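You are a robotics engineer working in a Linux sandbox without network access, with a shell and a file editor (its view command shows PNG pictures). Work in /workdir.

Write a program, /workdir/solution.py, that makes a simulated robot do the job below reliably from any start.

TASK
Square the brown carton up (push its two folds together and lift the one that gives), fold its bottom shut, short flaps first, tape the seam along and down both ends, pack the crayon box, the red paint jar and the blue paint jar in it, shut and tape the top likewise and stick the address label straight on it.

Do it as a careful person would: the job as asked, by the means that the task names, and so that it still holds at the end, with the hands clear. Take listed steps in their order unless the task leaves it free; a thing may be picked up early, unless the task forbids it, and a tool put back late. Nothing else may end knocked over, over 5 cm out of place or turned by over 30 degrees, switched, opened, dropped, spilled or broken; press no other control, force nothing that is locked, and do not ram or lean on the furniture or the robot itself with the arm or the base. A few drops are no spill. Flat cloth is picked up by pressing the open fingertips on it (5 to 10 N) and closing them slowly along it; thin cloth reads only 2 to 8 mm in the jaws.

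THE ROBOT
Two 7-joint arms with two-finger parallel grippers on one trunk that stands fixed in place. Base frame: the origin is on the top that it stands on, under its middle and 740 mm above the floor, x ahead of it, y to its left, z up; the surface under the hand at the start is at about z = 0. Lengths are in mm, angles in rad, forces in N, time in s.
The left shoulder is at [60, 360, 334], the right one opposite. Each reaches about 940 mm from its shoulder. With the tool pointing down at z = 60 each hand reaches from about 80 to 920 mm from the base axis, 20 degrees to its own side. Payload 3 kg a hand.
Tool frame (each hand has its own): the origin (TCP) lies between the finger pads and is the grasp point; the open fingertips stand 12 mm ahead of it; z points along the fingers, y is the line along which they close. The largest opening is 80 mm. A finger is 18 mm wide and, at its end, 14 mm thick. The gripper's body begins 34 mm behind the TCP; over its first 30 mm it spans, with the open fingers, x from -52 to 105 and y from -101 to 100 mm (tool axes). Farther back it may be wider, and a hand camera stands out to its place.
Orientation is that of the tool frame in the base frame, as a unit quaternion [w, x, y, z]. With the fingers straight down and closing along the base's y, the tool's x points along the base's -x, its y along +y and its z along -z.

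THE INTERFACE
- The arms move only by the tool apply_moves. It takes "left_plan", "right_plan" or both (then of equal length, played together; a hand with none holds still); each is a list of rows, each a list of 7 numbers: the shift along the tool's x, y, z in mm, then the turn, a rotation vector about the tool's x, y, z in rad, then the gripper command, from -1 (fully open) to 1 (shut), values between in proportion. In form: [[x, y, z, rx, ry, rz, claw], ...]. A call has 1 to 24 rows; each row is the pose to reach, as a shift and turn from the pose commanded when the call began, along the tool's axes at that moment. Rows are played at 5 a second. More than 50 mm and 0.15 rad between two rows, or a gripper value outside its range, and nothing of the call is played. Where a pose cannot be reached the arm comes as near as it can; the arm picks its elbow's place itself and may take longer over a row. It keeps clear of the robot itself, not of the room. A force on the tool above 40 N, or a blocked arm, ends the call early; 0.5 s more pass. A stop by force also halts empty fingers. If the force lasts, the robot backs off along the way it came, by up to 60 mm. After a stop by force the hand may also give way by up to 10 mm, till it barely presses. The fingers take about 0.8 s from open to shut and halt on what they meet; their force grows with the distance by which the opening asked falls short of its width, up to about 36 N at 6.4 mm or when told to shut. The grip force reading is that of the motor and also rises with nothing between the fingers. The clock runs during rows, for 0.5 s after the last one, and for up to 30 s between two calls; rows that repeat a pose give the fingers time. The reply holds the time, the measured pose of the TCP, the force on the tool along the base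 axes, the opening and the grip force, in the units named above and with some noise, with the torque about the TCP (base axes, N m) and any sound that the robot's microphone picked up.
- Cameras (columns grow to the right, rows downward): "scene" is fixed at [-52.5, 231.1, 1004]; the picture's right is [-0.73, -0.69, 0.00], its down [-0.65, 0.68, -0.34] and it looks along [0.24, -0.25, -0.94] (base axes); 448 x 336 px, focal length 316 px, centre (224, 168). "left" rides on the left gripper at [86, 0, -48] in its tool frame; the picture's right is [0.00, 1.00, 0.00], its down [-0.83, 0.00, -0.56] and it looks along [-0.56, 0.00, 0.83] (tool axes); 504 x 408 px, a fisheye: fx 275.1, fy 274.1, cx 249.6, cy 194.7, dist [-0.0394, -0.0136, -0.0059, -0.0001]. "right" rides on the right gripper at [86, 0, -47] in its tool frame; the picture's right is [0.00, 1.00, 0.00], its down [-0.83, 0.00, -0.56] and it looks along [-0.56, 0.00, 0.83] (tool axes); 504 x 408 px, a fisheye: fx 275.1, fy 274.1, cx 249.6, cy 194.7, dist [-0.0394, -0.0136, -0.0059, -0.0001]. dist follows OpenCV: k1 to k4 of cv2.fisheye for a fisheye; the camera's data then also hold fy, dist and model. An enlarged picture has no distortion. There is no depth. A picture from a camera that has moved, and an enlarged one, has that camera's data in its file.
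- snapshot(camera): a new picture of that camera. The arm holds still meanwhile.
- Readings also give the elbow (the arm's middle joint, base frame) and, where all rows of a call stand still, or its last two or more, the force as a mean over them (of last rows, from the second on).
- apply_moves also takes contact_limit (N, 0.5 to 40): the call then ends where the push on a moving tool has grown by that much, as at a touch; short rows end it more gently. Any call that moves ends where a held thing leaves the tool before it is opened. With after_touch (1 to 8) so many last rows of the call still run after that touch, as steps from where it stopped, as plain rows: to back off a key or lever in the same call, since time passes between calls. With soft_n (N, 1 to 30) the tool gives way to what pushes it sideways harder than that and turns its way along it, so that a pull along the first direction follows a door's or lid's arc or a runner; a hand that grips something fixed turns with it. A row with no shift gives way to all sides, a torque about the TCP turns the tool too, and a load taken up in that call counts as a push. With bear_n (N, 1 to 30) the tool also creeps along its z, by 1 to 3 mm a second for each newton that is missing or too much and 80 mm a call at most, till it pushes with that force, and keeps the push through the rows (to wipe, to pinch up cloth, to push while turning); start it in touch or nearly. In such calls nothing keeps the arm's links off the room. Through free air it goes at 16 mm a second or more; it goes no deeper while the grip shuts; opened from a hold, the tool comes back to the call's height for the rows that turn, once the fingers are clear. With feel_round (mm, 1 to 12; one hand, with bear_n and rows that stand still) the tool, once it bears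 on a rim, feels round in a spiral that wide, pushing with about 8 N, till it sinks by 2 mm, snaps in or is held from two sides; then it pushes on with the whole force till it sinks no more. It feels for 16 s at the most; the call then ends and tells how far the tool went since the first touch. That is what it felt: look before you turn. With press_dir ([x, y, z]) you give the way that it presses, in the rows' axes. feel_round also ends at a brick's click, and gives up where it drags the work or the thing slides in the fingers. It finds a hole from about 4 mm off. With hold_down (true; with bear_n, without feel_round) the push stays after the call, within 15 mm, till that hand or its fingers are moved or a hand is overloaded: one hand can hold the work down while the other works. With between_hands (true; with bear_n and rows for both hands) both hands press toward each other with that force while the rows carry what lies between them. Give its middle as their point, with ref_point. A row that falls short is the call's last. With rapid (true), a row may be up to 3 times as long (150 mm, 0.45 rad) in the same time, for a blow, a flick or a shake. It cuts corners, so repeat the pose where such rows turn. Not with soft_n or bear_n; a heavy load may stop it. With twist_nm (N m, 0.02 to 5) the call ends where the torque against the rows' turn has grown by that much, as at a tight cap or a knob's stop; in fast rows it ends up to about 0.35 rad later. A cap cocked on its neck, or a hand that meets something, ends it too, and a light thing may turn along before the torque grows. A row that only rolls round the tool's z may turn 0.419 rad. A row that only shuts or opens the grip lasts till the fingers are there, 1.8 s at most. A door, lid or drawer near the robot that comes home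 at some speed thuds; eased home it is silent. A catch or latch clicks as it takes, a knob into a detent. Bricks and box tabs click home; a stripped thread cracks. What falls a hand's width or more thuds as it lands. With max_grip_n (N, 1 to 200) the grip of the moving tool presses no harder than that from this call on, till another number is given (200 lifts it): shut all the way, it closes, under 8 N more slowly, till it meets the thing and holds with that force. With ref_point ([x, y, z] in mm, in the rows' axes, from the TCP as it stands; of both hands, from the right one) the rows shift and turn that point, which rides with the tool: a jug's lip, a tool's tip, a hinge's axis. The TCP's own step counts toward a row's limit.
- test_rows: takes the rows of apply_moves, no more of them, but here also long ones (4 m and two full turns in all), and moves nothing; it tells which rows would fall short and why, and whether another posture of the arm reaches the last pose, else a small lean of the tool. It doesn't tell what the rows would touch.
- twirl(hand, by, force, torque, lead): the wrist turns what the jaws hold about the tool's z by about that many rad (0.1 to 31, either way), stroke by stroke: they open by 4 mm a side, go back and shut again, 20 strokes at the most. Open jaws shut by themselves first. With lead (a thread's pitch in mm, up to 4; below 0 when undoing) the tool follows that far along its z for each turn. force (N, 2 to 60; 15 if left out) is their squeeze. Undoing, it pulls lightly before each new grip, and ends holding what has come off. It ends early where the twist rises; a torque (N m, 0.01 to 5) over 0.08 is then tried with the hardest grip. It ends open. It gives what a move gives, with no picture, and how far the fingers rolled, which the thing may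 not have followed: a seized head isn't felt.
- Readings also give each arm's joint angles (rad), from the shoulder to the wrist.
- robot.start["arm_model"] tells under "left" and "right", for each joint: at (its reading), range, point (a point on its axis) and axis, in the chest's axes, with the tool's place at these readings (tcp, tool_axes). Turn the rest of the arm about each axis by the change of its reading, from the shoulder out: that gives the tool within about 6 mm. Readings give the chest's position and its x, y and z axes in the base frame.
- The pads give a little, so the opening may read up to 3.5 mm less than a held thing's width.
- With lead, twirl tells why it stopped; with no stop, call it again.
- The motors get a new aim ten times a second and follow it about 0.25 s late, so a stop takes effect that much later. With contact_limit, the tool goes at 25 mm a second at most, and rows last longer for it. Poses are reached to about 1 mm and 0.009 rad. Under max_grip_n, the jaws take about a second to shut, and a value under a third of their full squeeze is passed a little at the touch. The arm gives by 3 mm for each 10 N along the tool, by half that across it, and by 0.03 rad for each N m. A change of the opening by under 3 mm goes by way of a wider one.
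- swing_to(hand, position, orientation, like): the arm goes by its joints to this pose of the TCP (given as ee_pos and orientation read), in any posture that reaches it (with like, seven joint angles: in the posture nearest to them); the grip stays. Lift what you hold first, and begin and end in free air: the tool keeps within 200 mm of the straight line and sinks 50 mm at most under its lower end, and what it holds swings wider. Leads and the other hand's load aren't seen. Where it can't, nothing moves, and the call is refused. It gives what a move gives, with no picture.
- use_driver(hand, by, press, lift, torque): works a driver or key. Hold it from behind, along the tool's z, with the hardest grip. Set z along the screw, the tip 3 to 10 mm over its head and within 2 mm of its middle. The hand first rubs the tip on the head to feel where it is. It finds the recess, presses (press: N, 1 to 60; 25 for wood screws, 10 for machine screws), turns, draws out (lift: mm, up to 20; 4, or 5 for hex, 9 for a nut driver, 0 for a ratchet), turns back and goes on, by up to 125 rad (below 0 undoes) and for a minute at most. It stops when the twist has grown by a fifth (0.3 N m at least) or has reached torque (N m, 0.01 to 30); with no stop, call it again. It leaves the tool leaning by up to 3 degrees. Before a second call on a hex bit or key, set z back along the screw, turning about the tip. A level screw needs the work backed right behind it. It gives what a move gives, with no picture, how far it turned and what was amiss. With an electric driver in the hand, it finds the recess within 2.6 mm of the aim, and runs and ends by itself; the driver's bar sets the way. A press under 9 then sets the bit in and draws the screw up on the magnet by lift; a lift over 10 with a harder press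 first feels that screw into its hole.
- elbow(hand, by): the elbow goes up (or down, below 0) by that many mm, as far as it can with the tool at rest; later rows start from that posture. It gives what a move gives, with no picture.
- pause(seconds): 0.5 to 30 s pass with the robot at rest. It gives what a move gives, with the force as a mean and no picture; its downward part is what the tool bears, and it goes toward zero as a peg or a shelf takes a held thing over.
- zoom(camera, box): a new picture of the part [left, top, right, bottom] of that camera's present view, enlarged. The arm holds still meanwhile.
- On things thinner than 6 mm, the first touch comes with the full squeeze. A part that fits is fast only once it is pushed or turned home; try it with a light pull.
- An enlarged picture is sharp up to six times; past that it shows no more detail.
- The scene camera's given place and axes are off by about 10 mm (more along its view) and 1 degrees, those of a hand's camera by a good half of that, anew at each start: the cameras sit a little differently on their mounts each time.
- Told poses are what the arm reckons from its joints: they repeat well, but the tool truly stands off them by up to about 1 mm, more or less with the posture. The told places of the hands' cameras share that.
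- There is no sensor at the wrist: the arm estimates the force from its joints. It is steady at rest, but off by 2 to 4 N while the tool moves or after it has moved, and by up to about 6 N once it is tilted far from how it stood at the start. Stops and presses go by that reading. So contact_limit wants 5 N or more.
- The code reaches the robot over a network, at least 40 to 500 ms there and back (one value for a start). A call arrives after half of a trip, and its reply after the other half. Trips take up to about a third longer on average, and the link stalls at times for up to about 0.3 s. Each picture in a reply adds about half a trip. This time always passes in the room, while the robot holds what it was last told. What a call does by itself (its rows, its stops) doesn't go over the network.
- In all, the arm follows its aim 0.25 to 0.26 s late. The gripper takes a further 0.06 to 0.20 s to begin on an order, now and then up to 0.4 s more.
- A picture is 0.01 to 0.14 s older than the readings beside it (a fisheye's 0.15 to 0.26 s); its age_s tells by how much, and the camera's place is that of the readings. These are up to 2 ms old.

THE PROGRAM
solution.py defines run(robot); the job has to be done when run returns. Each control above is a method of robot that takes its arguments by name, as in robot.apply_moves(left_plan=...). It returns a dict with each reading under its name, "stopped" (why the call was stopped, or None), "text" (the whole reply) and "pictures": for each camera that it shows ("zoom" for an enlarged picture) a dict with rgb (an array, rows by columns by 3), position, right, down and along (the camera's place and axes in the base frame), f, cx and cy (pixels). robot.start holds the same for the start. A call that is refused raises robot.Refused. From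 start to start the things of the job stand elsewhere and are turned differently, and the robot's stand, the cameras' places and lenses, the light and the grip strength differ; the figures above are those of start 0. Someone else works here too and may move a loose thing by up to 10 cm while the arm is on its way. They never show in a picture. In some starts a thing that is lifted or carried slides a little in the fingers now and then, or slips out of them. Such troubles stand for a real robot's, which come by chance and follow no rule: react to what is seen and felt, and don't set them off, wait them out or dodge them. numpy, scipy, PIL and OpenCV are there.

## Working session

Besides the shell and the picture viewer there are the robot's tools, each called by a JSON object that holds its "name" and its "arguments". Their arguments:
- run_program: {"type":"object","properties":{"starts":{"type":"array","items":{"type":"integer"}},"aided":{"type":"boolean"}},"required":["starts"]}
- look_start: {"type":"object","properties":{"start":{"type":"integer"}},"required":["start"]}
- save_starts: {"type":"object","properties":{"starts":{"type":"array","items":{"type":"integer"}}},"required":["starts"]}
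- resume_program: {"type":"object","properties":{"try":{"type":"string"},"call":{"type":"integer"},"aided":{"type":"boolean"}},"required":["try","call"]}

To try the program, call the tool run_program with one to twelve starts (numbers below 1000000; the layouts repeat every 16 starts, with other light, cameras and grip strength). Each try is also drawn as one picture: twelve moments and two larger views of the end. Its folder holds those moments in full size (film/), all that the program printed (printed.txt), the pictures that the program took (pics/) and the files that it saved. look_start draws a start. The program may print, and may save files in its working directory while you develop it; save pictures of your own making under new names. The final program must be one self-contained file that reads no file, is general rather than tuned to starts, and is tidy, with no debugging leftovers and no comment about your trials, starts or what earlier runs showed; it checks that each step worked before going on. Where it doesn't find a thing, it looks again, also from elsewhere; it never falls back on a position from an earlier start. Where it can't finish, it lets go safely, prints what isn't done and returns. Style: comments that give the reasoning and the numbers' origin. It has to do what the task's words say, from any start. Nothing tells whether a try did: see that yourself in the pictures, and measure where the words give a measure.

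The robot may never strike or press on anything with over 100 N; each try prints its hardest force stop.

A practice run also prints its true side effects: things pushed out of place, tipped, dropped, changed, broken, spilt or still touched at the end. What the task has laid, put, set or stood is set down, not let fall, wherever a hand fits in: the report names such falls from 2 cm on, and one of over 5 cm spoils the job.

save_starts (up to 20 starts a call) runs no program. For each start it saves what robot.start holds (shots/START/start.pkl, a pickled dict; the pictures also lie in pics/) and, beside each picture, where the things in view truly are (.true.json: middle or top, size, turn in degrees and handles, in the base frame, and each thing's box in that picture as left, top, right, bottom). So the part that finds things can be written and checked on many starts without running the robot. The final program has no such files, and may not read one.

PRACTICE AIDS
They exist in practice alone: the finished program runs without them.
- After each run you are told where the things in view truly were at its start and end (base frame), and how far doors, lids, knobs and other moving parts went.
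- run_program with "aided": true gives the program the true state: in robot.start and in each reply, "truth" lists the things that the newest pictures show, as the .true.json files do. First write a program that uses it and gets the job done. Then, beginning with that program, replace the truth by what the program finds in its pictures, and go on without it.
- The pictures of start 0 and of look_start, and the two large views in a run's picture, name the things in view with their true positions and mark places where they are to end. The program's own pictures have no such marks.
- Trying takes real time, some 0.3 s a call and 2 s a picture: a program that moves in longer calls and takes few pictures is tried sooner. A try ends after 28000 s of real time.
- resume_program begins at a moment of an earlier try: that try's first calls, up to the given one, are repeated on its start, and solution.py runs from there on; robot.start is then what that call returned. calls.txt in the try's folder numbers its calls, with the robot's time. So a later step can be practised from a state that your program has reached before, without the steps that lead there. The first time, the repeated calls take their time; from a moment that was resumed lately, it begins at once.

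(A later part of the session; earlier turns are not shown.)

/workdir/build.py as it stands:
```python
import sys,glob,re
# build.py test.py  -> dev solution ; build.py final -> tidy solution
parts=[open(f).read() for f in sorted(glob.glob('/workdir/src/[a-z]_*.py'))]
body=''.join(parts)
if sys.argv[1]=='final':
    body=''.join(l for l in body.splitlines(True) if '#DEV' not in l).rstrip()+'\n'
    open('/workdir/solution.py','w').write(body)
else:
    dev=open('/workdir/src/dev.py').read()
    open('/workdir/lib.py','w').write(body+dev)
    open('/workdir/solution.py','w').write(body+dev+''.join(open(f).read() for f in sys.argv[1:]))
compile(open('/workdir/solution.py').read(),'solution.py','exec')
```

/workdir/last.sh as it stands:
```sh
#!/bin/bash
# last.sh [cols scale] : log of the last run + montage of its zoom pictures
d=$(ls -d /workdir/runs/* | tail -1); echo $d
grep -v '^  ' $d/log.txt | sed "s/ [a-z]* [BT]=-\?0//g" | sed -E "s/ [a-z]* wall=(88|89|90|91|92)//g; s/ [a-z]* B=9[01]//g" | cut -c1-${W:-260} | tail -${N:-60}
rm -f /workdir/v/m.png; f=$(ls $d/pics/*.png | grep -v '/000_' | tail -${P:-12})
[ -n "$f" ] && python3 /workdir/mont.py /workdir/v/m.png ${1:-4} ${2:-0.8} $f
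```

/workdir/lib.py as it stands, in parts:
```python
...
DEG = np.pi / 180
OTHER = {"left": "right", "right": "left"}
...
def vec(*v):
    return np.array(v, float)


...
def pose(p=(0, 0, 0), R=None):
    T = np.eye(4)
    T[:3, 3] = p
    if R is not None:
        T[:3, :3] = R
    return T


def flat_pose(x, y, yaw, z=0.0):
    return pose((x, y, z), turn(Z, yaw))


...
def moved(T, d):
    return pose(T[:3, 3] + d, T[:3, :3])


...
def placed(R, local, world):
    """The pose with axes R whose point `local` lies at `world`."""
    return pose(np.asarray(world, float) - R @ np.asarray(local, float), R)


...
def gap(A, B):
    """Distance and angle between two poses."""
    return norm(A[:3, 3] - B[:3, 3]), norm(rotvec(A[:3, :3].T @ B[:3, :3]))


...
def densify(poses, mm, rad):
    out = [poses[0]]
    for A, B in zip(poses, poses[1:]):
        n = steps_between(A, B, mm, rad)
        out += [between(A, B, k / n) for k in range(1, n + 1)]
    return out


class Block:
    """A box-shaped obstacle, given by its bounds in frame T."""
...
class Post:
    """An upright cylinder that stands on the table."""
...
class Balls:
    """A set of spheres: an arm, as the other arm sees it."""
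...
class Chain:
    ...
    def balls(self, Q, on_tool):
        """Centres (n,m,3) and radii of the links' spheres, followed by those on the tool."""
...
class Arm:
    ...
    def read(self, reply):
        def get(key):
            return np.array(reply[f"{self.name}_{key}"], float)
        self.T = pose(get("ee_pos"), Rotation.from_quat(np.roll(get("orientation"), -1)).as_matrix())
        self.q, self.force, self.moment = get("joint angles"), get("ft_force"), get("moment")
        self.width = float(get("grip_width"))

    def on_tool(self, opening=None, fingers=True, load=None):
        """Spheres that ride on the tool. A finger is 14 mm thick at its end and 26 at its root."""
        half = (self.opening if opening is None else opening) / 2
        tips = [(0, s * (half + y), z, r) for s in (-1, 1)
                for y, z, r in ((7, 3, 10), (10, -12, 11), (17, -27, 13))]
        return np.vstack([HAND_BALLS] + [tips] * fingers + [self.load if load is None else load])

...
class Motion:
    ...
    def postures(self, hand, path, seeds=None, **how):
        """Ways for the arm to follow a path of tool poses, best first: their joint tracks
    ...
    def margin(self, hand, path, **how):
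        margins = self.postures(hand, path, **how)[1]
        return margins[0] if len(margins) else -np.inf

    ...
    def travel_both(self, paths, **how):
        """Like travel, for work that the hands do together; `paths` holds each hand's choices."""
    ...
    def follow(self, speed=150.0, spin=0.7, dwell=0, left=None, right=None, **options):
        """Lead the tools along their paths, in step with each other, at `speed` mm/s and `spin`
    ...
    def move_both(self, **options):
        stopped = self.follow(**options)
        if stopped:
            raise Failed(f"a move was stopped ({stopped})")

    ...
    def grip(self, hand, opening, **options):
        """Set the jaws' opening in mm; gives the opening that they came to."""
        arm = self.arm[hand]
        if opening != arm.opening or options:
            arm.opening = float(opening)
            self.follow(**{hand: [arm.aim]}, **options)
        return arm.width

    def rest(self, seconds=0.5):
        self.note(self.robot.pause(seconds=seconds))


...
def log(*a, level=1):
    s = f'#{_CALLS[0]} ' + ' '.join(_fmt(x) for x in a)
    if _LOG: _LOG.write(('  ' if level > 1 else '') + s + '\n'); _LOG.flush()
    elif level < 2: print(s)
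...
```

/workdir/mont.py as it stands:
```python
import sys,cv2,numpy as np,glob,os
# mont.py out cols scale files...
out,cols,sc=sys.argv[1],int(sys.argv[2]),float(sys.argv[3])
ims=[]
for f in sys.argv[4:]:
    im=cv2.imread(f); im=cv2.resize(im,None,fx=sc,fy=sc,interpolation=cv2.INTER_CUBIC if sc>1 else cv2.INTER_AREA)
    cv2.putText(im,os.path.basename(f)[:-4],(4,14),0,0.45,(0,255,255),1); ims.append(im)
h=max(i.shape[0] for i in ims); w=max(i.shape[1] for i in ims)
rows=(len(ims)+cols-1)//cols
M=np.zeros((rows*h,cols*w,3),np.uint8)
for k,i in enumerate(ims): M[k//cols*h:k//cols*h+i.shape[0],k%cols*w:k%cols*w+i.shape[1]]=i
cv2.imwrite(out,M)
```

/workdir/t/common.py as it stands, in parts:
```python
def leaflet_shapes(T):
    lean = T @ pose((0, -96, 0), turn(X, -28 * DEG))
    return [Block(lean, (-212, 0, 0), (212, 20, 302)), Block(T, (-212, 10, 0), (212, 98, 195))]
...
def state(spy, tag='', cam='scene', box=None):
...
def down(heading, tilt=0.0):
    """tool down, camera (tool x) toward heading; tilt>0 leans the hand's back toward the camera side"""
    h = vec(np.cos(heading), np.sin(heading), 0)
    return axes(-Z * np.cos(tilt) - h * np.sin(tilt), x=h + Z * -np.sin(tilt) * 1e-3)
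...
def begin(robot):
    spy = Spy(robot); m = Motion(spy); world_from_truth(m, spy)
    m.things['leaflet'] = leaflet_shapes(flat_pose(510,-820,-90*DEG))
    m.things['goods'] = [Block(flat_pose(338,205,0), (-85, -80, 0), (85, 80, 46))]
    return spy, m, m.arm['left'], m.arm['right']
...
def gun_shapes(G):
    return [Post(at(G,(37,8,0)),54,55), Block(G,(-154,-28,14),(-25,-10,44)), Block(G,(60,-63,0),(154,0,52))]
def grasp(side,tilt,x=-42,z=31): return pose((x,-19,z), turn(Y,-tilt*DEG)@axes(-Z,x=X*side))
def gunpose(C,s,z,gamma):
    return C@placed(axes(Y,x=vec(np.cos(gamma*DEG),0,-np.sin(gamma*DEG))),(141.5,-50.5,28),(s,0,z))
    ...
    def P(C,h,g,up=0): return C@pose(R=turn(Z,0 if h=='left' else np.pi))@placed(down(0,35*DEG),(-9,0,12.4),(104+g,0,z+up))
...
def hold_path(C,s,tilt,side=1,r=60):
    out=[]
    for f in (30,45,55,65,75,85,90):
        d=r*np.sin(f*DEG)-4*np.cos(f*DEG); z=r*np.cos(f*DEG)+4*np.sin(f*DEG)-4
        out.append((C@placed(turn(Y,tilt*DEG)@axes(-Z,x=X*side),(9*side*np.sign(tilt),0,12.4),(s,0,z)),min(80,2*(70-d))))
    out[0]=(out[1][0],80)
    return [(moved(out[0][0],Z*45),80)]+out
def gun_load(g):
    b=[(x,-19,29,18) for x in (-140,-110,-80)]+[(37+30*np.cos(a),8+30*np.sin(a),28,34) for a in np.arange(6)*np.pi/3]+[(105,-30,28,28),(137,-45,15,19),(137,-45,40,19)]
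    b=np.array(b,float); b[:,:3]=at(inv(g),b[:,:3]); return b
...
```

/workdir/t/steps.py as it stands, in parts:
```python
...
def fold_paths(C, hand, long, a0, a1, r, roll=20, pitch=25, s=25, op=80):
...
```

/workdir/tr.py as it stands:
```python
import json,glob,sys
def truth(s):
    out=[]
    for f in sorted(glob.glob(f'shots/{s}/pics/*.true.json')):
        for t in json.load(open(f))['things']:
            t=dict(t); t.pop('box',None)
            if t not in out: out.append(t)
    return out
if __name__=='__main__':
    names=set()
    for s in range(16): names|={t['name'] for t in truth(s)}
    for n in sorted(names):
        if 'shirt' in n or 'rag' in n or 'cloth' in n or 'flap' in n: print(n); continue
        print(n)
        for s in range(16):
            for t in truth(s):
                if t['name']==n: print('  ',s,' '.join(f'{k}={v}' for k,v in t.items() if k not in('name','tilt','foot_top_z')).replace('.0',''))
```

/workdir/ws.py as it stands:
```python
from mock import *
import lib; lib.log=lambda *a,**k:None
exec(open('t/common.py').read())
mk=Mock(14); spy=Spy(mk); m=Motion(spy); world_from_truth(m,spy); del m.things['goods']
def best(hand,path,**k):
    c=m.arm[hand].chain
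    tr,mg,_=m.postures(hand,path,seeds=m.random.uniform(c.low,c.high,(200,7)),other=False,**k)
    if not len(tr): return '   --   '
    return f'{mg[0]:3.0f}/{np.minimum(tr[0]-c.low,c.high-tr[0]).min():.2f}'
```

View /workdir/v/m.png

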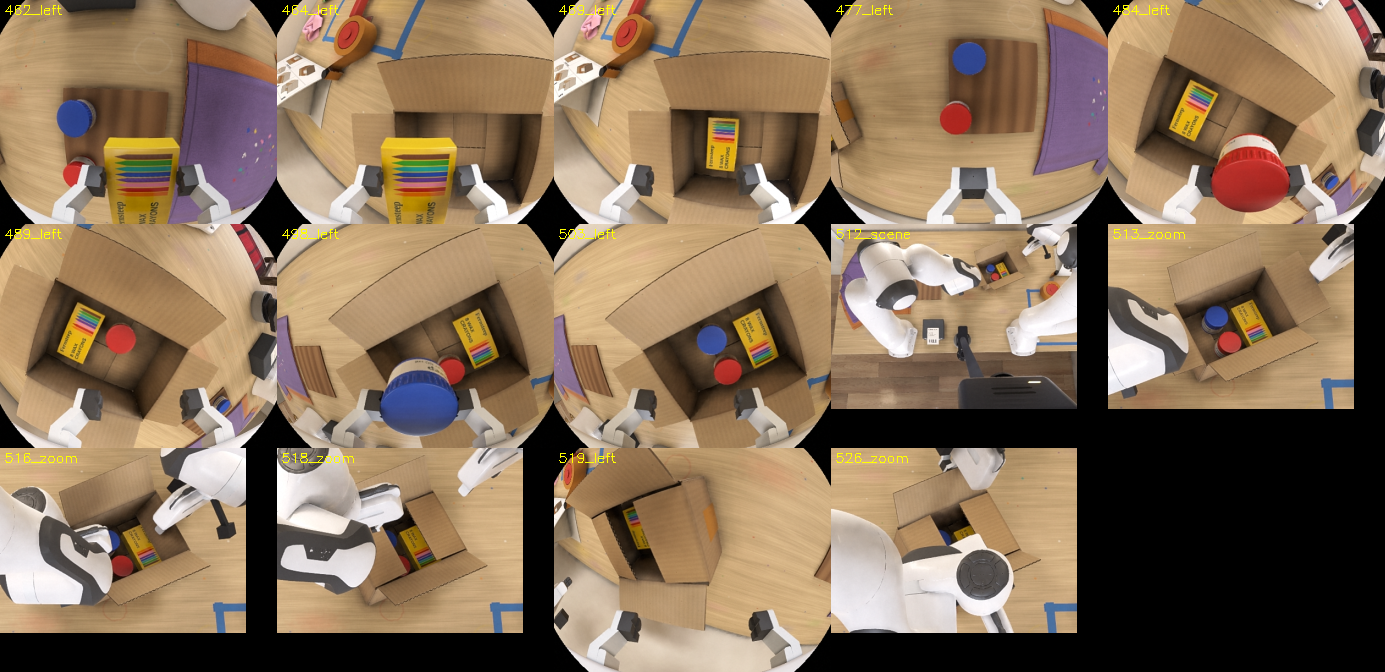

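```bash
cd /workdir
cat > t/e25.py <<'E'
def run(robot):
    spy,m,L,R=begin(robot)
    m.things['gun']=gun_shapes(flat_pose(260,-560,10*DEG)); del m.things['goods']
    C=flat_pose(418,-212,113.5*DEG,50)
    m.things['carton']=[Block(C,(-104,-132,-50),(104,132,96))]
    for hold in (0,15):
        ps={h:min(fold_paths(C,h,0,70,162,48),key=lambda p:gap(p[0],m.arm[h].T)[1]) for h in OTHER}
        m.move_both(**ps,speed=80); state(spy,'deep',box=box)
        if hold: m.rest(hold)
        m.move_both(**{h:ps[h][::-1]+[moved(ps[h][0],Z*60)] for h in OTHER},speed=120); state(spy,cam='scene'); m.rest(5); state(spy,cam='scene')
    for h in OTHER: m.grip(h,0)
    ps=m.travel_both({h:[[moved(q[0],Z*60)]+q for q in fold_paths(C,h,1,-64,96,60,6,22,18,0)] for h in OTHER},skip=('carton',))
    m.move_both(**{h:ps[h][1:11] for h in OTHER},speed=60)
    for i in range(11,len(ps['left'])):
        st=m.follow(**{h:ps[h][i:i+1] for h in OTHER},speed=20); F=(R.force-L.force)@C[:3,:3]/2
        log(-64+8*(i-1),st,F,(R.force+L.force)[2]/2); state(spy,cam='scene')
        for k in range(3):
            if abs(F[1])<16: break
            m.rest(4); F=(R.force-L.force)@C[:3,:3]/2; log('wait',F); state(spy,cam='scene')
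        if st or abs(F[1])>25: break
E
python3 build.py t/common.py t/steps.py t/e25.py && time python3 mock.py 14 040 045| tail -1
```

```text
mock ok 62.600000000000016 s 43 calls
real	0m1.179s
user	0m1.189s
sys	0m0.108s
```

{"name": "resume_program", "arguments": {"try": "045_start14", "call": 443, "aided": true}}

```text
start 14: the program ran to its end; ended at 742 s after 41 calls; force stops 0; side effects: parcel back top is still touched; parcel front top is still touched; picture: runs/046_start14/film.png
truly, at the start (base frame, mm): crayon box middle [337.0, 247.0, 17.0], turned -176.0 degrees; brown carton inside top [68.0, -165.0, 74.0], turned -90.0 degrees; paint jar middle [384.0, 161.0, 26.0], turned -179.0 degrees; paint jar middle [294.0, 159.0, 26.0], turned -179.0 degrees; address label middle [22.0, 165.0, 75.0], turned -90.0 degrees; carton leaflet middle [510.0, -165.0, 133.0], turned -90.0 degrees; goods board middle [338.0, 205.0, 3.0], turned -179.0 degrees; purple painting shirt middle [370.0, 541.0, 6.0], its own corners (two of the hem, then the upper outer ends) [[203.0, 310.0, 8.0], [536.0, 310.0, 3.0], [622.0, 655.0, 3.0], [118.0, 655.0, 8.0]], the middle of its top edge [370.0, 744.0, 6.0], 100% lying open; orange painting shirt middle [330.0, 541.0, 2.0], its own corners (two of the hem, then the upper outer ends) [[163.0, 310.0, 2.0], [497.0, 310.0, 2.0], [582.0, 656.0, 2.0], [78.0, 656.0, 3.0]], the middle of its top edge [330.0, 744.0, 2.0], 100% lying open
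truly, at the end (base frame, mm): brown carton middle [485.0, -183.0, 50.0], turned -68.0 degrees; crayon box middle [431.0, -257.0, 18.0], turned -157.0 degrees; brown carton inside top [419.0, -211.0, 8.0], turned -68.0 degrees; paint jar middle [375.0, -216.0, 25.0], turned -127.0 degrees; paint jar middle [448.0, -180.0, 26.0], turned 22.0 degrees; address label middle [22.0, 165.0, 75.0], turned -90.0 degrees; brown carton front top flap middle [452.0, -197.0, 98.0], turned to 89.7 degrees (shut 90.0, open 0.0); brown carton back top flap middle [386.0, -227.0, 99.0], turned to 88.2 degrees (shut 90.0, open 0.0); brown carton right top flap middle [444.0, -273.0, 90.0], turned to 96.4 degrees (shut 90.0, open 0.0); brown carton left top flap middle [394.0, -150.0, 89.0], turned to 98.7 degrees (shut 90.0, open 0.0); brown carton back wall middle [353.0, -240.0, 50.0], turned to 91.1 degrees (shut 90.0, open 0.0); brown carton right wall middle [457.0, -306.0, 50.0], turned to 88.9 degrees (shut 90.0, open 0.0); brown carton left wall middle [380.0, -118.0, 50.0], turned to 88.9 degrees (shut 90.0, open 0.0); brown carton front bottom flap middle [452.0, -197.0, 2.0], turned to 90.0 degrees (shut 90.0, open 0.0); brown carton back bottom flap middle [386.0, -227.0, 2.0], turned to 90.0 degrees (shut 90.0, open 0.0); brown carton right bottom flap middle [443.0, -273.0, 5.0], turned to 89.7 degrees (shut 90.0, open 0.0)
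truly, parts that move: brown carton left top flap turns from 90 (shut) to 0 (open) degrees: -80.5 at the start, -80.5 to 162.3 on the way, 98.7 at the end; brown carton right top flap turns from 90 (shut) to 0 (open) degrees: -79.2 at the start, -79.2 to 158.7 on the way, 96.4 at the end; brown carton back top flap turns from 90 (shut) to 0 (open) degrees: -51.3 at the start, -51.3 to 88.2 on the way, 88.2 at the end; brown carton left wall turns from 90 (shut) to 0 (open) degrees: 88.9 at the start, 88.9 to 88.9 on the way, 88.9 at the end; brown carton right wall turns from 90 (shut) to 0 (open) degrees: 88.9 at the start, 88.9 to 88.9 on the way, 88.9 at the end; brown carton front top flap turns from 90 (shut) to 0 (open) degrees: -51.5 at the start, -51.5 to 89.7 on the way, 89.7 at the end; brown carton back wall turns from 90 (shut) to 0 (open) degrees: 91.1 at the start, 91.1 to 91.1 on the way, 91.1 at the end; brown carton back bottom flap turns from 90 (shut) to 0 (open) degrees: 90 at the start, 90 to 90 on the way, 90 at the end
```

```bash
cd /workdir && P=1 ./last.sh 5 0.55
```

```text
/workdir/runs/046_start14
#2 STATE deep brown carton [478.0, -184.0, 50.0] yaw -65.0 tilt 90; front T=-51 left T=162 right T=158
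#4 STATE  back T=-51 brown carton [478.0, -184.0, 50.0] yaw -65.0 tilt 90; front T=-51 left T=90 right T=87
#6 STATE  back T=-51 brown carton [478.0, -184.0, 50.0] yaw -65.0 tilt 90; front T=-51 left T=90 right T=87
#8 STATE deep brown carton [479.0, -184.0, 50.0] yaw -65.0 tilt 90; front T=-51 left T=162 right T=158
#11 STATE  back T=-51 brown carton [479.0, -184.0, 50.0] yaw -65.0 tilt 90; front T=-51 left T=99 right T=96
#13 STATE  back T=-51 brown carton [479.0, -184.0, 50.0] yaw -65.0 tilt 90; front T=-51 left T=99 right T=96
#20 16 None [0.13 -2.34 1.90] -0.60
#21 STATE  back T=13 brown carton [485.0, -183.0, 50.0] yaw -67.0 tilt 90; front T=16 left T=99 right T=96
#22 24 None [1.18 -2.80 1.75] 0.75
#23 STATE  back T=21 brown carton [485.0, -183.0, 50.0] yaw -67.0 tilt 90; front T=23 left T=99 right T=96
#24 32 None [0.64 -1.53 1.85] 2.25
#25 STATE  back T=29 brown carton [485.0, -183.0, 50.0] yaw -67.0 tilt 90; front T=31 left T=99 right T=96
#26 40 None [1.80 -3.02 1.90] 3.10
#27 STATE  back T=36 brown carton [485.0, -183.0, 50.0] yaw -68.0 tilt 90; front T=38 left T=99 right T=96
#28 48 None [1.20 -2.26 1.55] 3.35
#29 STATE  back T=45 brown carton [485.0, -183.0, 50.0] yaw -68.0 tilt 90; front T=46 left T=99 right T=96
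#30 56 None [1.23 -0.81 1.75] 3.95
#31 STATE  back T=53 brown carton [485.0, -183.0, 50.0] yaw -68.0 tilt 90; front T=54 left T=99 right T=96
#32 64 None [2.64 -0.44 1.85] 4.55
#33 STATE  back T=60 brown carton [485.0, -183.0, 50.0] yaw -68.0 tilt 90; front T=62 left T=99 right T=96
#34 72 None [2.40 -1.37 1.65] 5.45
#35 STATE  back T=69 brown carton [485.0, -183.0, 50.0] yaw -68.0 tilt 90; front T=69 left T=99 right T=96
#36 80 None [2.24 -0.10 1.65] 4.35
#37 STATE  back T=77 brown carton [485.0, -183.0, 50.0] yaw -68.0 tilt 90; front T=78 left T=99 right T=96
#38 88 None [1.59 2.41 2.05] 5.15
#39 STATE  back T=84 brown carton [485.0, -183.0, 50.0] yaw -68.0 tilt 90; front T=84 left T=99 right T=96
#40 96 None [1.58 1.38 1.75] 8.15
#41 STATE  back T=88 brown carton [485.0, -183.0, 50.0] yaw -68.0 tilt 90; front T=90 left T=99 right T=96
```

```bash
cd /workdir
cat t/e14.py t/e15.py t/e16.py t/e18.py; grep -v '^  ' runs/037_start14/log.txt | grep -v STATE | cut -c1-220 | head -30
```

```text
def run(robot):
    spy,m,L,R=begin(robot)
    B=flat_pose(465,-100,116*DEG)
    m.things['carton']=[Block(B,(-104,-76,0),(104,76,222))]
    G0=flat_pose(170,-515,10*DEG); G=flat_pose(410,-480,10*DEG); g=grasp(1,22)
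    m.things['gun']=gun_shapes(G0); m.grip('right',44)
    drag(m,'right',G0,G,placed(down(158*DEG,-38*DEG),(-9,0,12.4),(37,8,-12)),57,skip=('gun',))
    state(spy,cam='right'); state(spy)
    if not MOCK: t=spy.truth['red tape gun']; log(t); G=flat_pose(*t['centre'][:2],t['yaw']*DEG)
    m.things['gun']=gun_shapes(G)
    m.travel('right',[moved(G@g,Z*60),G@g],skip=('gun',))
    state(spy,cam='right')
    m.move('right',G@g,speed=50); state(spy,cam='right'); f0,m0=R.force,R.moment
    log('width',m.grip('right',0)); state(spy,cam='right')
    m.move('right',moved(G@g,Z*80),speed=50); m.rest(1); log(R.force-f0,R.moment-m0); state(spy,cam='right')
    m.rest(10); state(spy,cam='right'); state(spy)
def run(robot):
    spy,m,L,R=begin(robot); del m.things['gun']
    C=flat_pose(465,-100,116*DEG,171); g=grasp(1,22); R.load=gun_load(g); R.opening=0
    m.things['carton']=[Block(C,(-104,-76,-171),(104,76,51))]
    hp=max((hold_path(C,60,15,s) for s in (1,-1)),key=lambda p:m.margin('left',[x[0] for x in p],skip=('carton',)))
    m.grip('left',80); m.travel('left',[x[0] for x in hp],skip=('carton',)); f0=L.force
    log(m.follow(left=hp,speed=30),L.force-f0); zoom_at(spy,C[:3,3],160)
    log(m.follow(left=[moved(L.aim,-Z*3)],speed=30),L.force-f0); zoom_at(spy,C[:3,3],160)
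    m.things['carton']=[Block(C,(-104,-76,-171),(104,76,0))]
    P=lambda *a:gunpose(C,*a)@g
    m.travel('right',[P(*a) for a in ((-160,-45,50),(-116,-45,50),(-116,12,60),(-70,12,85),(116,12,100),(116,0,145),(116,-60,150),(125,-60,110))],skip=('carton',),other=False)
    log('clear',m.clearance('right',R.q,('carton',)),R.q,L.q); m.move('right',P(-124,-45,50)); f0=R.force; zoom_at(spy,at(C,(-104,0,-30)),100)
    for s in (-118,-115,-112):
        log(s,m.follow(right=[P(s,-45,50)],speed=20),(R.force-f0)@C[:3,:3]); zoom_at(spy,at(C,(-104,0,-30)),100)
def run(robot):
    spy,m,L,R,C,g,go=tape_rig(robot)
    m.follow(left=[moved(L.aim,-Z*6)],speed=30)
    go((-108,-45,50)); go((-108,-25,50)); go((-108,-5,50)); go((-110,5,50),(-106,11,55)); go((-90,10,70)); go((-70,10,85))
    log([ (k,v) for k,v in spy.truth.items() if 'tape' in k])
def run(robot):
    spy,m,L,R,C,g,go=tape_rig(robot)
    go((-68,6,85),look=False); go((-40,6,88),look=False)
    S=C@placed(down(-np.pi/2,36*DEG),(9,0,12.4),(10,-65,-2))
    m.shift('left',Z*30); m.move('left',(moved(S,Z*30),70))
    sw=swept(m,'right',[gunpose(C,*a)@g for a in ((0,6,120),(104,6,130),(116,0,150),(116,-55,150),(130,-55,128))])
    log(m.postures('left',[moved(S,Z*30),S],skip=('carton',),extra=[sw])[1][:4])
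    m.travel('left',[moved(S,Z*30),S],skip=('carton',),extra=[sw])
    m.move('left',moved(S,-Z*4),speed=30); log(L.force,m.clearance('left',L.q,('carton',),extra=[sw]))
    go((0,5,120),speed=50,look=False); go((60,4,130),speed=50); go((98,4,130),speed=50)
    go((110,6,130),(118,4,140),(119,-10,150)); go((108,-10,150),look=False)
    go((108,-30,150));go((108,-52,150))
    for a in ((109,-52,140),(110,-52,134),(112,-52,130)): go(a,look=False)
    go((135,-45,130),(170,-20,140),look=False); zoom_at(spy,at(C,(104,0,-20)),100)
#1 TEXT heard: rip
#1 (-68 6 85) None roller [-66.0 0.53 8.77] gam 84.4 F [1.31 -1.19 6.30] M [0.38 -0.30 0.07] w 21.8 LF [2.69 -0.20 11.7]
#2 TEXT heard: rip
#2 (-40 6 88) None roller [-39.8 1.07 8.74] gam 87.9 F [0.23 -0.89 7.50] M [0.32 -0.41 0.17] w 21.8 LF [3.22 0.21 11.9]
#4 [19.2 19.2 19.2 19.2]
#6 [-1.10 1.50 7.00] [20.0]
#7 TEXT heard: rip, rip
#7 (0 5 120) None roller [-3.50 0.58 8.10] gam 121.1 F [-0.47 -1.88 6.90] M [0.44 0.22 0.15] w 22.1 LF [2.01 0.69 6.70]
#8 TEXT heard: rip, rip
#8 (60 4 130) None roller [56.5 -0.17 7.74] gam 131.5 F [1.84 -0.34 7.70] M [0.42 0.32 0.02] w 22.1 LF [2.32 0.87 7.30]
#10    gun off [0.34 -0.00 0.79]
#11 TEXT heard: rip
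#11 (98 4 130) None roller [94.6 0.82 7.70] gam 131.3 F [0.22 0.45 8.10] M [0.35 0.34 0.21] w 22.1 LF [1.92 0.73 6.60]
#12    gun off [1.51 -1.15 0.69]
#13 (119 -10 150) None roller [118.8 1.69 -10.2] gam 150.2 F [-0.75 -1.30 -2.10] M [0.25 -0.69 0.33] w 21.8 LF [2.27 1.23 7.60]
#14    gun off [0.79 -1.05 -0.83]
#15 TEXT heard: rip
#15 (108 -10 150) None roller [111.7 1.38 -12.6] gam 149.0 F [7.17 -1.94 -1.20] M [0.46 -1.08 -0.05] w 21.8 LF [-2.74 1.00 5.40]
#16 TEXT heard: rip
#16 (108 -30 150) None roller [111.6 1.60 -31.9] gam 149.3 F [5.04 -2.90 0.60] M [0.49 -1.06 0.03] w 21.8 LF [-2.65 1.18 5.60]
#17    gun off [0.94 -1.16 -1.77]
#18 TEXT heard: rip
#18 (108 -52 150) None roller [111.4 2.00 -53.1] gam 149.3 F [7.09 -2.57 0.60] M [0.55 -1.00 0.01] w 21.8 LF [-2.97 1.45 5.30]
#19    gun off [1.51 -0.66 -1.57]
#20 (109 -52 140) None roller [111.1 1.46 -53.5] gam 139.5 F [4.11 0.67 -3.10] M [0.28 -0.91 0.19] w 21.8 LF [-2.96 1.00 4.60]
#21 (110 -52 134) None roller [110.9 1.36 -52.6] gam 133.8 F [2.66 -2.08 -0.60] M [0.48 -0.71 0.11] w 21.8 LF [-2.33 0.92 5.80]
#22 TEXT heard: snap
#22 (112 -52 130) None roller [112.0 1.11 -51.7] gam 130.1 F [4.61 0.09 2.20] M [0.74 -0.77 -0.19] w 21.8 LF [-2.02 0.65 5.30]
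#23 (170 -20 140) None roller [169.3 1.19 -20.5] gam 139.9 F [1.30 -0.08 -2.10] M [0.32 -0.49 0.11] w 21.8 LF [-1.97 0.29 5.10]
```

```bash
cd /workdir && cat > s7.py <<'E'
from ws import *
exec(open('t/steps.py').read())
m.things['leaflet']=leaflet_shapes(flat_pose(510,-820,-90*DEG)); del m.things['gun']
L,R=m.arm['left'],m.arm['right']
P1=[(-160,-43,50),(-108,-43,50),(-108,-3,50),(-110,7,50),(-106,13,55),(-90,12,70),(-68,8,85),(-40,8,88)]
P2=[(0,7,120),(60,6,130),(98,6,130),(110,8,130),(118,6,140),(119,-8,150),(108,-8,150),(108,-50,150),(112,-50,128),(135,-43,130),(170,-18,140)]
def ev(W,z,side,tilt,goods):
    g=grasp(side,tilt); R.load=gun_load(g); R.opening=22
    m.things.pop('goods',0)
    if goods: m.things['goods']=[Post(goods,112,46)]
    C=flat_pose(W[0],W[1],W[2]*DEG,z)
    path=[gunpose(C,*a)@g for a in P1+P2]
    tr,mg,_=m.postures('right',path,other=False)
    if not len(tr): return '     --      '
    n1=len(densify(path[:len(P1)],30,.15)); out=(-999,)
    for t,a in list(zip(tr,mg))[:3]:
        def sw(Q): P,r=R.chain.balls(Q,R.on_tool()); return Balls(P.reshape(-1,3),np.tile(r,len(P)))
        b=max(m.margin('left',[x[0] for x in hold_path(C,60,15,s)][::7],other=False,extra=[sw(t[:n1:2])]) for s in (1,-1))
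        S=C@placed(down(-np.pi/2,36*DEG),(9,0,12.4),(10,-65,0))
        c=m.margin('left',[S],other=False,extra=[sw(t[n1-1::2])],opening=70)
        if min(a,b,c)>min(out): out=(a,b,c)
    return ' '.join('%4.0f'%v for v in out)
if __name__=='__main__':
  for W in itertools.product((400,440),(-170,-240),(115,128)):
    print(W,' | '.join(ev(W,z,1,22,gd) for z,gd in ((169,(310,25)),(100,None))))
E
time python3 s7.py
```

```text
(400, -170, 115)    9   24   20 |      --      
(400, -170, 128)  -44   24   20 |      --      
(400, -240, 115)      --       |      --      
(400, -240, 128)      --       |      --      
(440, -170, 115)   14   24   20 |    1   24   20
(440, -170, 128)  -50   24   20 |  -42   -7   20
(440, -240, 115)  -25   24   20 |  -58   24   20
(440, -240, 128)  -17   24   20 |      --      
real	0m3.208s
user	0m3.118s
sys	0m0.239s
```

```bash
cd /workdir && cat > s8.py <<'E'
from s7 import *
import sys
def ev2(W,z,side,tilt):
    g=grasp(side,tilt); R.load=gun_load(g); R.opening=22
    C=flat_pose(W[0],W[1],W[2]*DEG,z)
    return best('right',[gunpose(C,*a)@g for a in P1+P2])
for side,tilt in ((1,22),(1,32)):
 for z in (169,100):
  for hd in (105,115,125):
    print(side,tilt,'z',z,'hd',hd)
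    for y in (-120,-180,-240): print('   ',y,' '.join(ev2((x,y,hd),z,side,tilt) for x in (410,440,470,500,530)))
E
time python3 s8.py
```

```text
1 22 z 169 hd 105
    -120   7/0.08  16/0.16  20/0.20  24/0.24  22/0.22
    -180   2/0.05   5/0.05  21/0.21  18/0.23  10/0.27
    -240   1/0.01   8/0.08 -18/0.17 -23/0.19 -27/0.14
1 22 z 169 hd 115
    -120   4/0.08  17/0.17  26/0.27   0/0.00  21/0.21
    -180   6/0.06  11/0.11  10/0.14 -17/0.14   0/0.00
    -240 -16/0.02 -40/0.04 -18/0.00 -40/0.12 -57/0.10
1 22 z 169 hd 125
    -120   6/0.10   5/0.05   0/0.00  -5/0.00 -35/0.00
    -180 -11/0.01 -41/0.00 -50/0.11 -39/0.05 -57/0.06
    -240    --    -28/0.05 -31/0.10 -21/0.04 -36/0.02
1 22 z 100 hd 105
    -120    --      8/0.08   4/0.04   0/0.00    --   
    -180    --      0/0.00   8/0.08   7/0.17   3/0.03
    -240    --    -19/0.00 -24/0.09 -31/0.12 -42/0.20
1 22 z 100 hd 115
    -120   2/0.02  10/0.10  12/0.15  10/0.10   6/0.06
    -180  -5/0.00   4/0.07   0/0.00 -33/0.00 -64/0.06
    -240    --    -59/0.01 -32/0.03 -51/0.01 -67/0.05
1 22 z 100 hd 125
    -120 -10/0.00  -4/0.00 -58/0.11 -24/0.07 -71/0.06
    -180    --    -44/0.00 -55/0.00 -41/0.02    --   
    -240    --       --    -49/0.01    --       --   
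1 32 z 169 hd 105
    -120  17/0.17  22/0.22  31/0.31  37/0.37  40/0.40
    -180  11/0.11  16/0.16  21/0.23  12/0.16   0/0.20
    -240    --      6/0.10 -17/0.07 -21/0.06 -24/0.15
1 32 z 169 hd 115
    -120  17/0.17  14/0.14  15/0.15  18/0.18  20/0.20
    -180  -9/0.03   5/0.05   2/0.12   2/0.09  11/0.11
    -240 -20/0.00 -28/0.08 -19/0.00 -32/0.11 -10/0.06
1 32 z 169 hd 125
    -120   5/0.05  10/0.10  11/0.11  -5/0.11 -35/0.10
    -180  -1/0.05  10/0.10  11/0.11  -5/0.03 -35/0.05
    -240 -49/0.08 -18/0.03  -6/0.05  -5/0.08 -35/0.24
1 32 z 100 hd 105
    -120  10/0.10  18/0.18  23/0.23  17/0.17  21/0.21
    -180   0/0.00  15/0.15  12/0.23  -3/0.11  -5/0.12
    -240  -0/0.02 -21/0.08 -28/0.08 -35/0.09 -48/0.08
1 32 z 100 hd 115
    -120  17/0.17   4/0.04   7/0.07   8/0.08  12/0.12
    -180   0/0.00   2/0.03   2/0.07  -2/0.04 -19/0.01
    -240 -73/0.02 -36/0.00 -37/0.04 -45/0.03 -51/0.02
1 32 z 100 hd 125
    -120   6/0.07   7/0.07   6/0.06  -5/0.03 -35/0.00
    -180 -38/0.07  -5/0.00 -73/0.19 -35/0.00 -35/0.00
    -240    --    -53/0.01 -58/0.13 -47/0.10 -47/0.00
real	0m21.620s
user	0m21.344s
sys	0m0.476s
```

```bash
cd /workdir && cat > a.py <<'E'
from tr import truth
for s in range(16):
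    t=truth(s); f=lambda n:' '.join('(%d,%d,%d)'%(*x['centre'][:2],x['yaw']) for x in t if x['name']==n)
    print(s,'board',f('goods board'),'box',f('crayon box'),'jars',f('paint jar'),'flat',f('brown carton'),'leaf',f('carton leaflet'),'label',f('address label'),'gun',f('red tape gun'))
E
python3 a.py
```

```text
0 board (392,188,-43) box (363,158,-40) jars (389,252,-43) (455,191,-43) flat  leaf (514,-173,-93) label (39,128,-76) gun 
1 board  box (285,76,109) jars (214,9,106) (189,96,106) flat  leaf (526,-138,-97) label (8,148,-77) gun (165,-541,13)
2 board (283,171,-114) box (245,188,-111) jars (343,194,-114) (306,112,-114) flat  leaf (516,-170,-86) label (6,157,-106) gun 
3 board (377,194,168) box (386,235,171) jars (412,141,168) (324,160,168) flat  leaf (497,-146,-82) label (8,129,-68) gun 
4 board (322,214,176) box (325,256,179) jars (364,166,176) (274,172,176) flat  leaf (510,-165,-90) label (22,165,-90) gun 
5 board (262,95,-40) box (235,63,-37) jars (257,159,-40) (325,100,-40) flat  leaf (510,-165,-90) label (22,165,-90) gun (170,-515,10)
6 board (280,192,100) box (321,199,103) jars (243,140,100) (228,229,100) flat (111,-165,-90) leaf (510,-165,-90) label (22,165,-90) gun 
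7 board (335,184,18) box (348,145,21) jars (278,213,18) (364,241,18) flat  leaf (492,-173,-92) label (27,177,-113) gun 
8 board (221,111,85) box (263,108,88) jars (173,70,85) (180,160,85) flat  leaf (510,-165,-90) label (22,165,-90) gun (170,-515,10)
9 board  box (299,187,170) jars (324,92,167) (236,112,167) flat  leaf (512,-188,-96) label (22,148,-81) gun 
10 board  box (214,38,-86) jars (300,84,-89) (301,-6,-89) flat  leaf (514,-176,-97) label (7,149,-105) gun (172,-545,16)
11 board (369,184,9) box (376,143,12) jars (318,222,9) (407,235,9) flat (161,-103,-89) leaf (506,-164,-82) label (-2,175,-91) gun 
12 board (310,25,1) box (311,-17,4) jars (264,69,1) (354,71,1) flat  leaf (510,-165,-90) label (22,165,-90) gun (170,-515,10)
13 board (306,135,178) box (308,177,-179) jars (350,89,178) (260,92,178) flat  leaf (499,-191,-95) label (41,169,-84) gun 
14 board (338,205,-179) box (337,247,-176) jars (384,161,-179) (294,159,-179) flat  leaf (510,-165,-90) label (22,165,-90) gun 
15 board (223,68,92) box (265,70,95) jars (180,21,92) (176,111,92) flat  leaf (510,-165,-90) label (22,165,-90) gun (170,-515,10)
```

```bash
cd /workdir && cat > s9.py <<'E'
from ws import *
m.things['leaflet']=leaflet_shapes(flat_pose(510,-820,-90*DEG)); del m.things['gun']
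R=m.arm['right']; c=R.chain
for G in (flat_pose(170,-515,10*DEG),flat_pose(170,-515,10*DEG)@pose((20,-28,0))):
  for tilt in (0,10,22,30,36):
    g=grasp(1,tilt); path=[moved(G@g,vec(60,-60,60)),moved(G@g,Z*35),G@g]
    tr,mg,_=m.postures('right',path,seeds=m.random.uniform(c.low,c.high,(400,7)),other=False,opening=40,fingers=False)
    for t,a in list(zip(tr,mg))[:2]: print(tilt,round(a),t[-1],np.minimum(t-c.low,c.high-t).min(0))
E
python3 s9.py; grep -h -i "refus" runs/028_start14/*.txt | cut -c1-400 | head -3
```

```text
0 13 [-1.02  0.26  0.11  2.85  2.44 -0.04 -0.39] [1.23 1.47 2.2  0.18 0.13 0.19 2.47]
0 11 [-0.82  0.24 -0.01  2.91  2.23  0.   -0.09] [1.   1.43 1.91 0.11 0.36 0.16 2.16]
10 17 [-1.86  0.29  0.71  2.86  2.45 -0.03 -0.66] [0.43 1.36 1.64 0.17 0.25 0.22 2.74]
10 17 [ 1.28 -0.29 -2.43  2.86  2.44 -0.02 -0.64] [1.58 1.35 0.43 0.17 0.26 0.22 2.72]
22 15 [-2.5   0.52  0.5   2.83 -2.43 -0.1  -2.92] [0.37 1.2  2.35 0.17 0.43 0.21 0.73]
22 15 [ 0.63 -0.51 -2.05  2.87  2.24 -0.08 -0.75] [2.23 1.1  0.82 0.15 0.46 0.21 2.81]
30 15 [-2.55  0.63  0.45  2.77 -2.45 -0.2  -3.01] [0.31 1.1  2.33 0.21 0.41 0.18 0.64]
30 15 [-2.53  0.61  0.4   2.8  -2.33 -0.2  -3.15] [0.33 1.11 2.4  0.19 0.53 0.16 0.49]
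36 15 [-2.58  0.71  0.43  2.72 -2.53 -0.28 -2.98] [0.28 1.02 2.28 0.27 0.33 0.15 0.66]
36 15 [ 0.26 -0.9  -2.06  2.76  2.32 -0.3  -1.22] [2.48 0.83 0.8  0.25 0.35 0.18 2.41]
0 13 [-1.09  0.31 -0.25  2.74 -2.48 -0.12 -2.17] [1.77 1.41 2.23 0.29 0.17 0.13 1.48]
0 12 [-1.15  0.29  0.29  2.79  2.29 -0.11 -0.2 ] [1.18 1.38 2.08 0.25 0.29 0.12 2.27]
10 19 [-1.92  0.36  0.34  2.77 -2.45 -0.08 -2.47] [0.94 1.37 2.52 0.25 0.19 0.19 1.18]
10 18 [-2.02  0.36  0.37  2.82 -2.24 -0.05 -2.75] [0.84 1.37 2.49 0.2  0.29 0.18 0.9 ]
22 22 [ 0.76 -0.55 -2.13  2.75  2.46 -0.12 -0.94] [2.1  1.13 0.73 0.27 0.27 0.22 2.65]
22 21 [ 0.76 -0.56 -2.15  2.74  2.52 -0.13 -1.02] [2.1  1.14 0.71 0.28 0.21 0.22 2.57]
30 20 [ 0.52 -0.75 -2.06  2.73  2.37 -0.2  -1.03] [2.28 0.96 0.81 0.28 0.34 0.2  2.58]
30 18 [ 0.54 -0.74 -2.11  2.7   2.52 -0.19 -1.22] [2.25 0.99 0.75 0.31 0.18 0.22 2.4 ]
36 17 [-2.53  0.75  0.55  2.65 -2.61 -0.26 -2.76] [0.3  0.98 2.19 0.33 0.25 0.17 0.89]
36 16 [ 0.36 -0.93 -2.01  2.72  2.23 -0.29 -1.02] [2.38 0.79 0.85 0.29 0.47 0.16 2.61]
#17 refused right [0.13 -0.73 -1.51 2.94 2.15 -0.41 -0.59] it found no way there; nothing moved
#17 refused right [0.13 -0.77 -1.50 2.96 2.09 -0.44 -0.53] it found no way there; nothing moved
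#21 refused right [-2.06 0.18 0.12 2.93 -2.22 -0.39 -3.03] it found no way there; nothing moved
```

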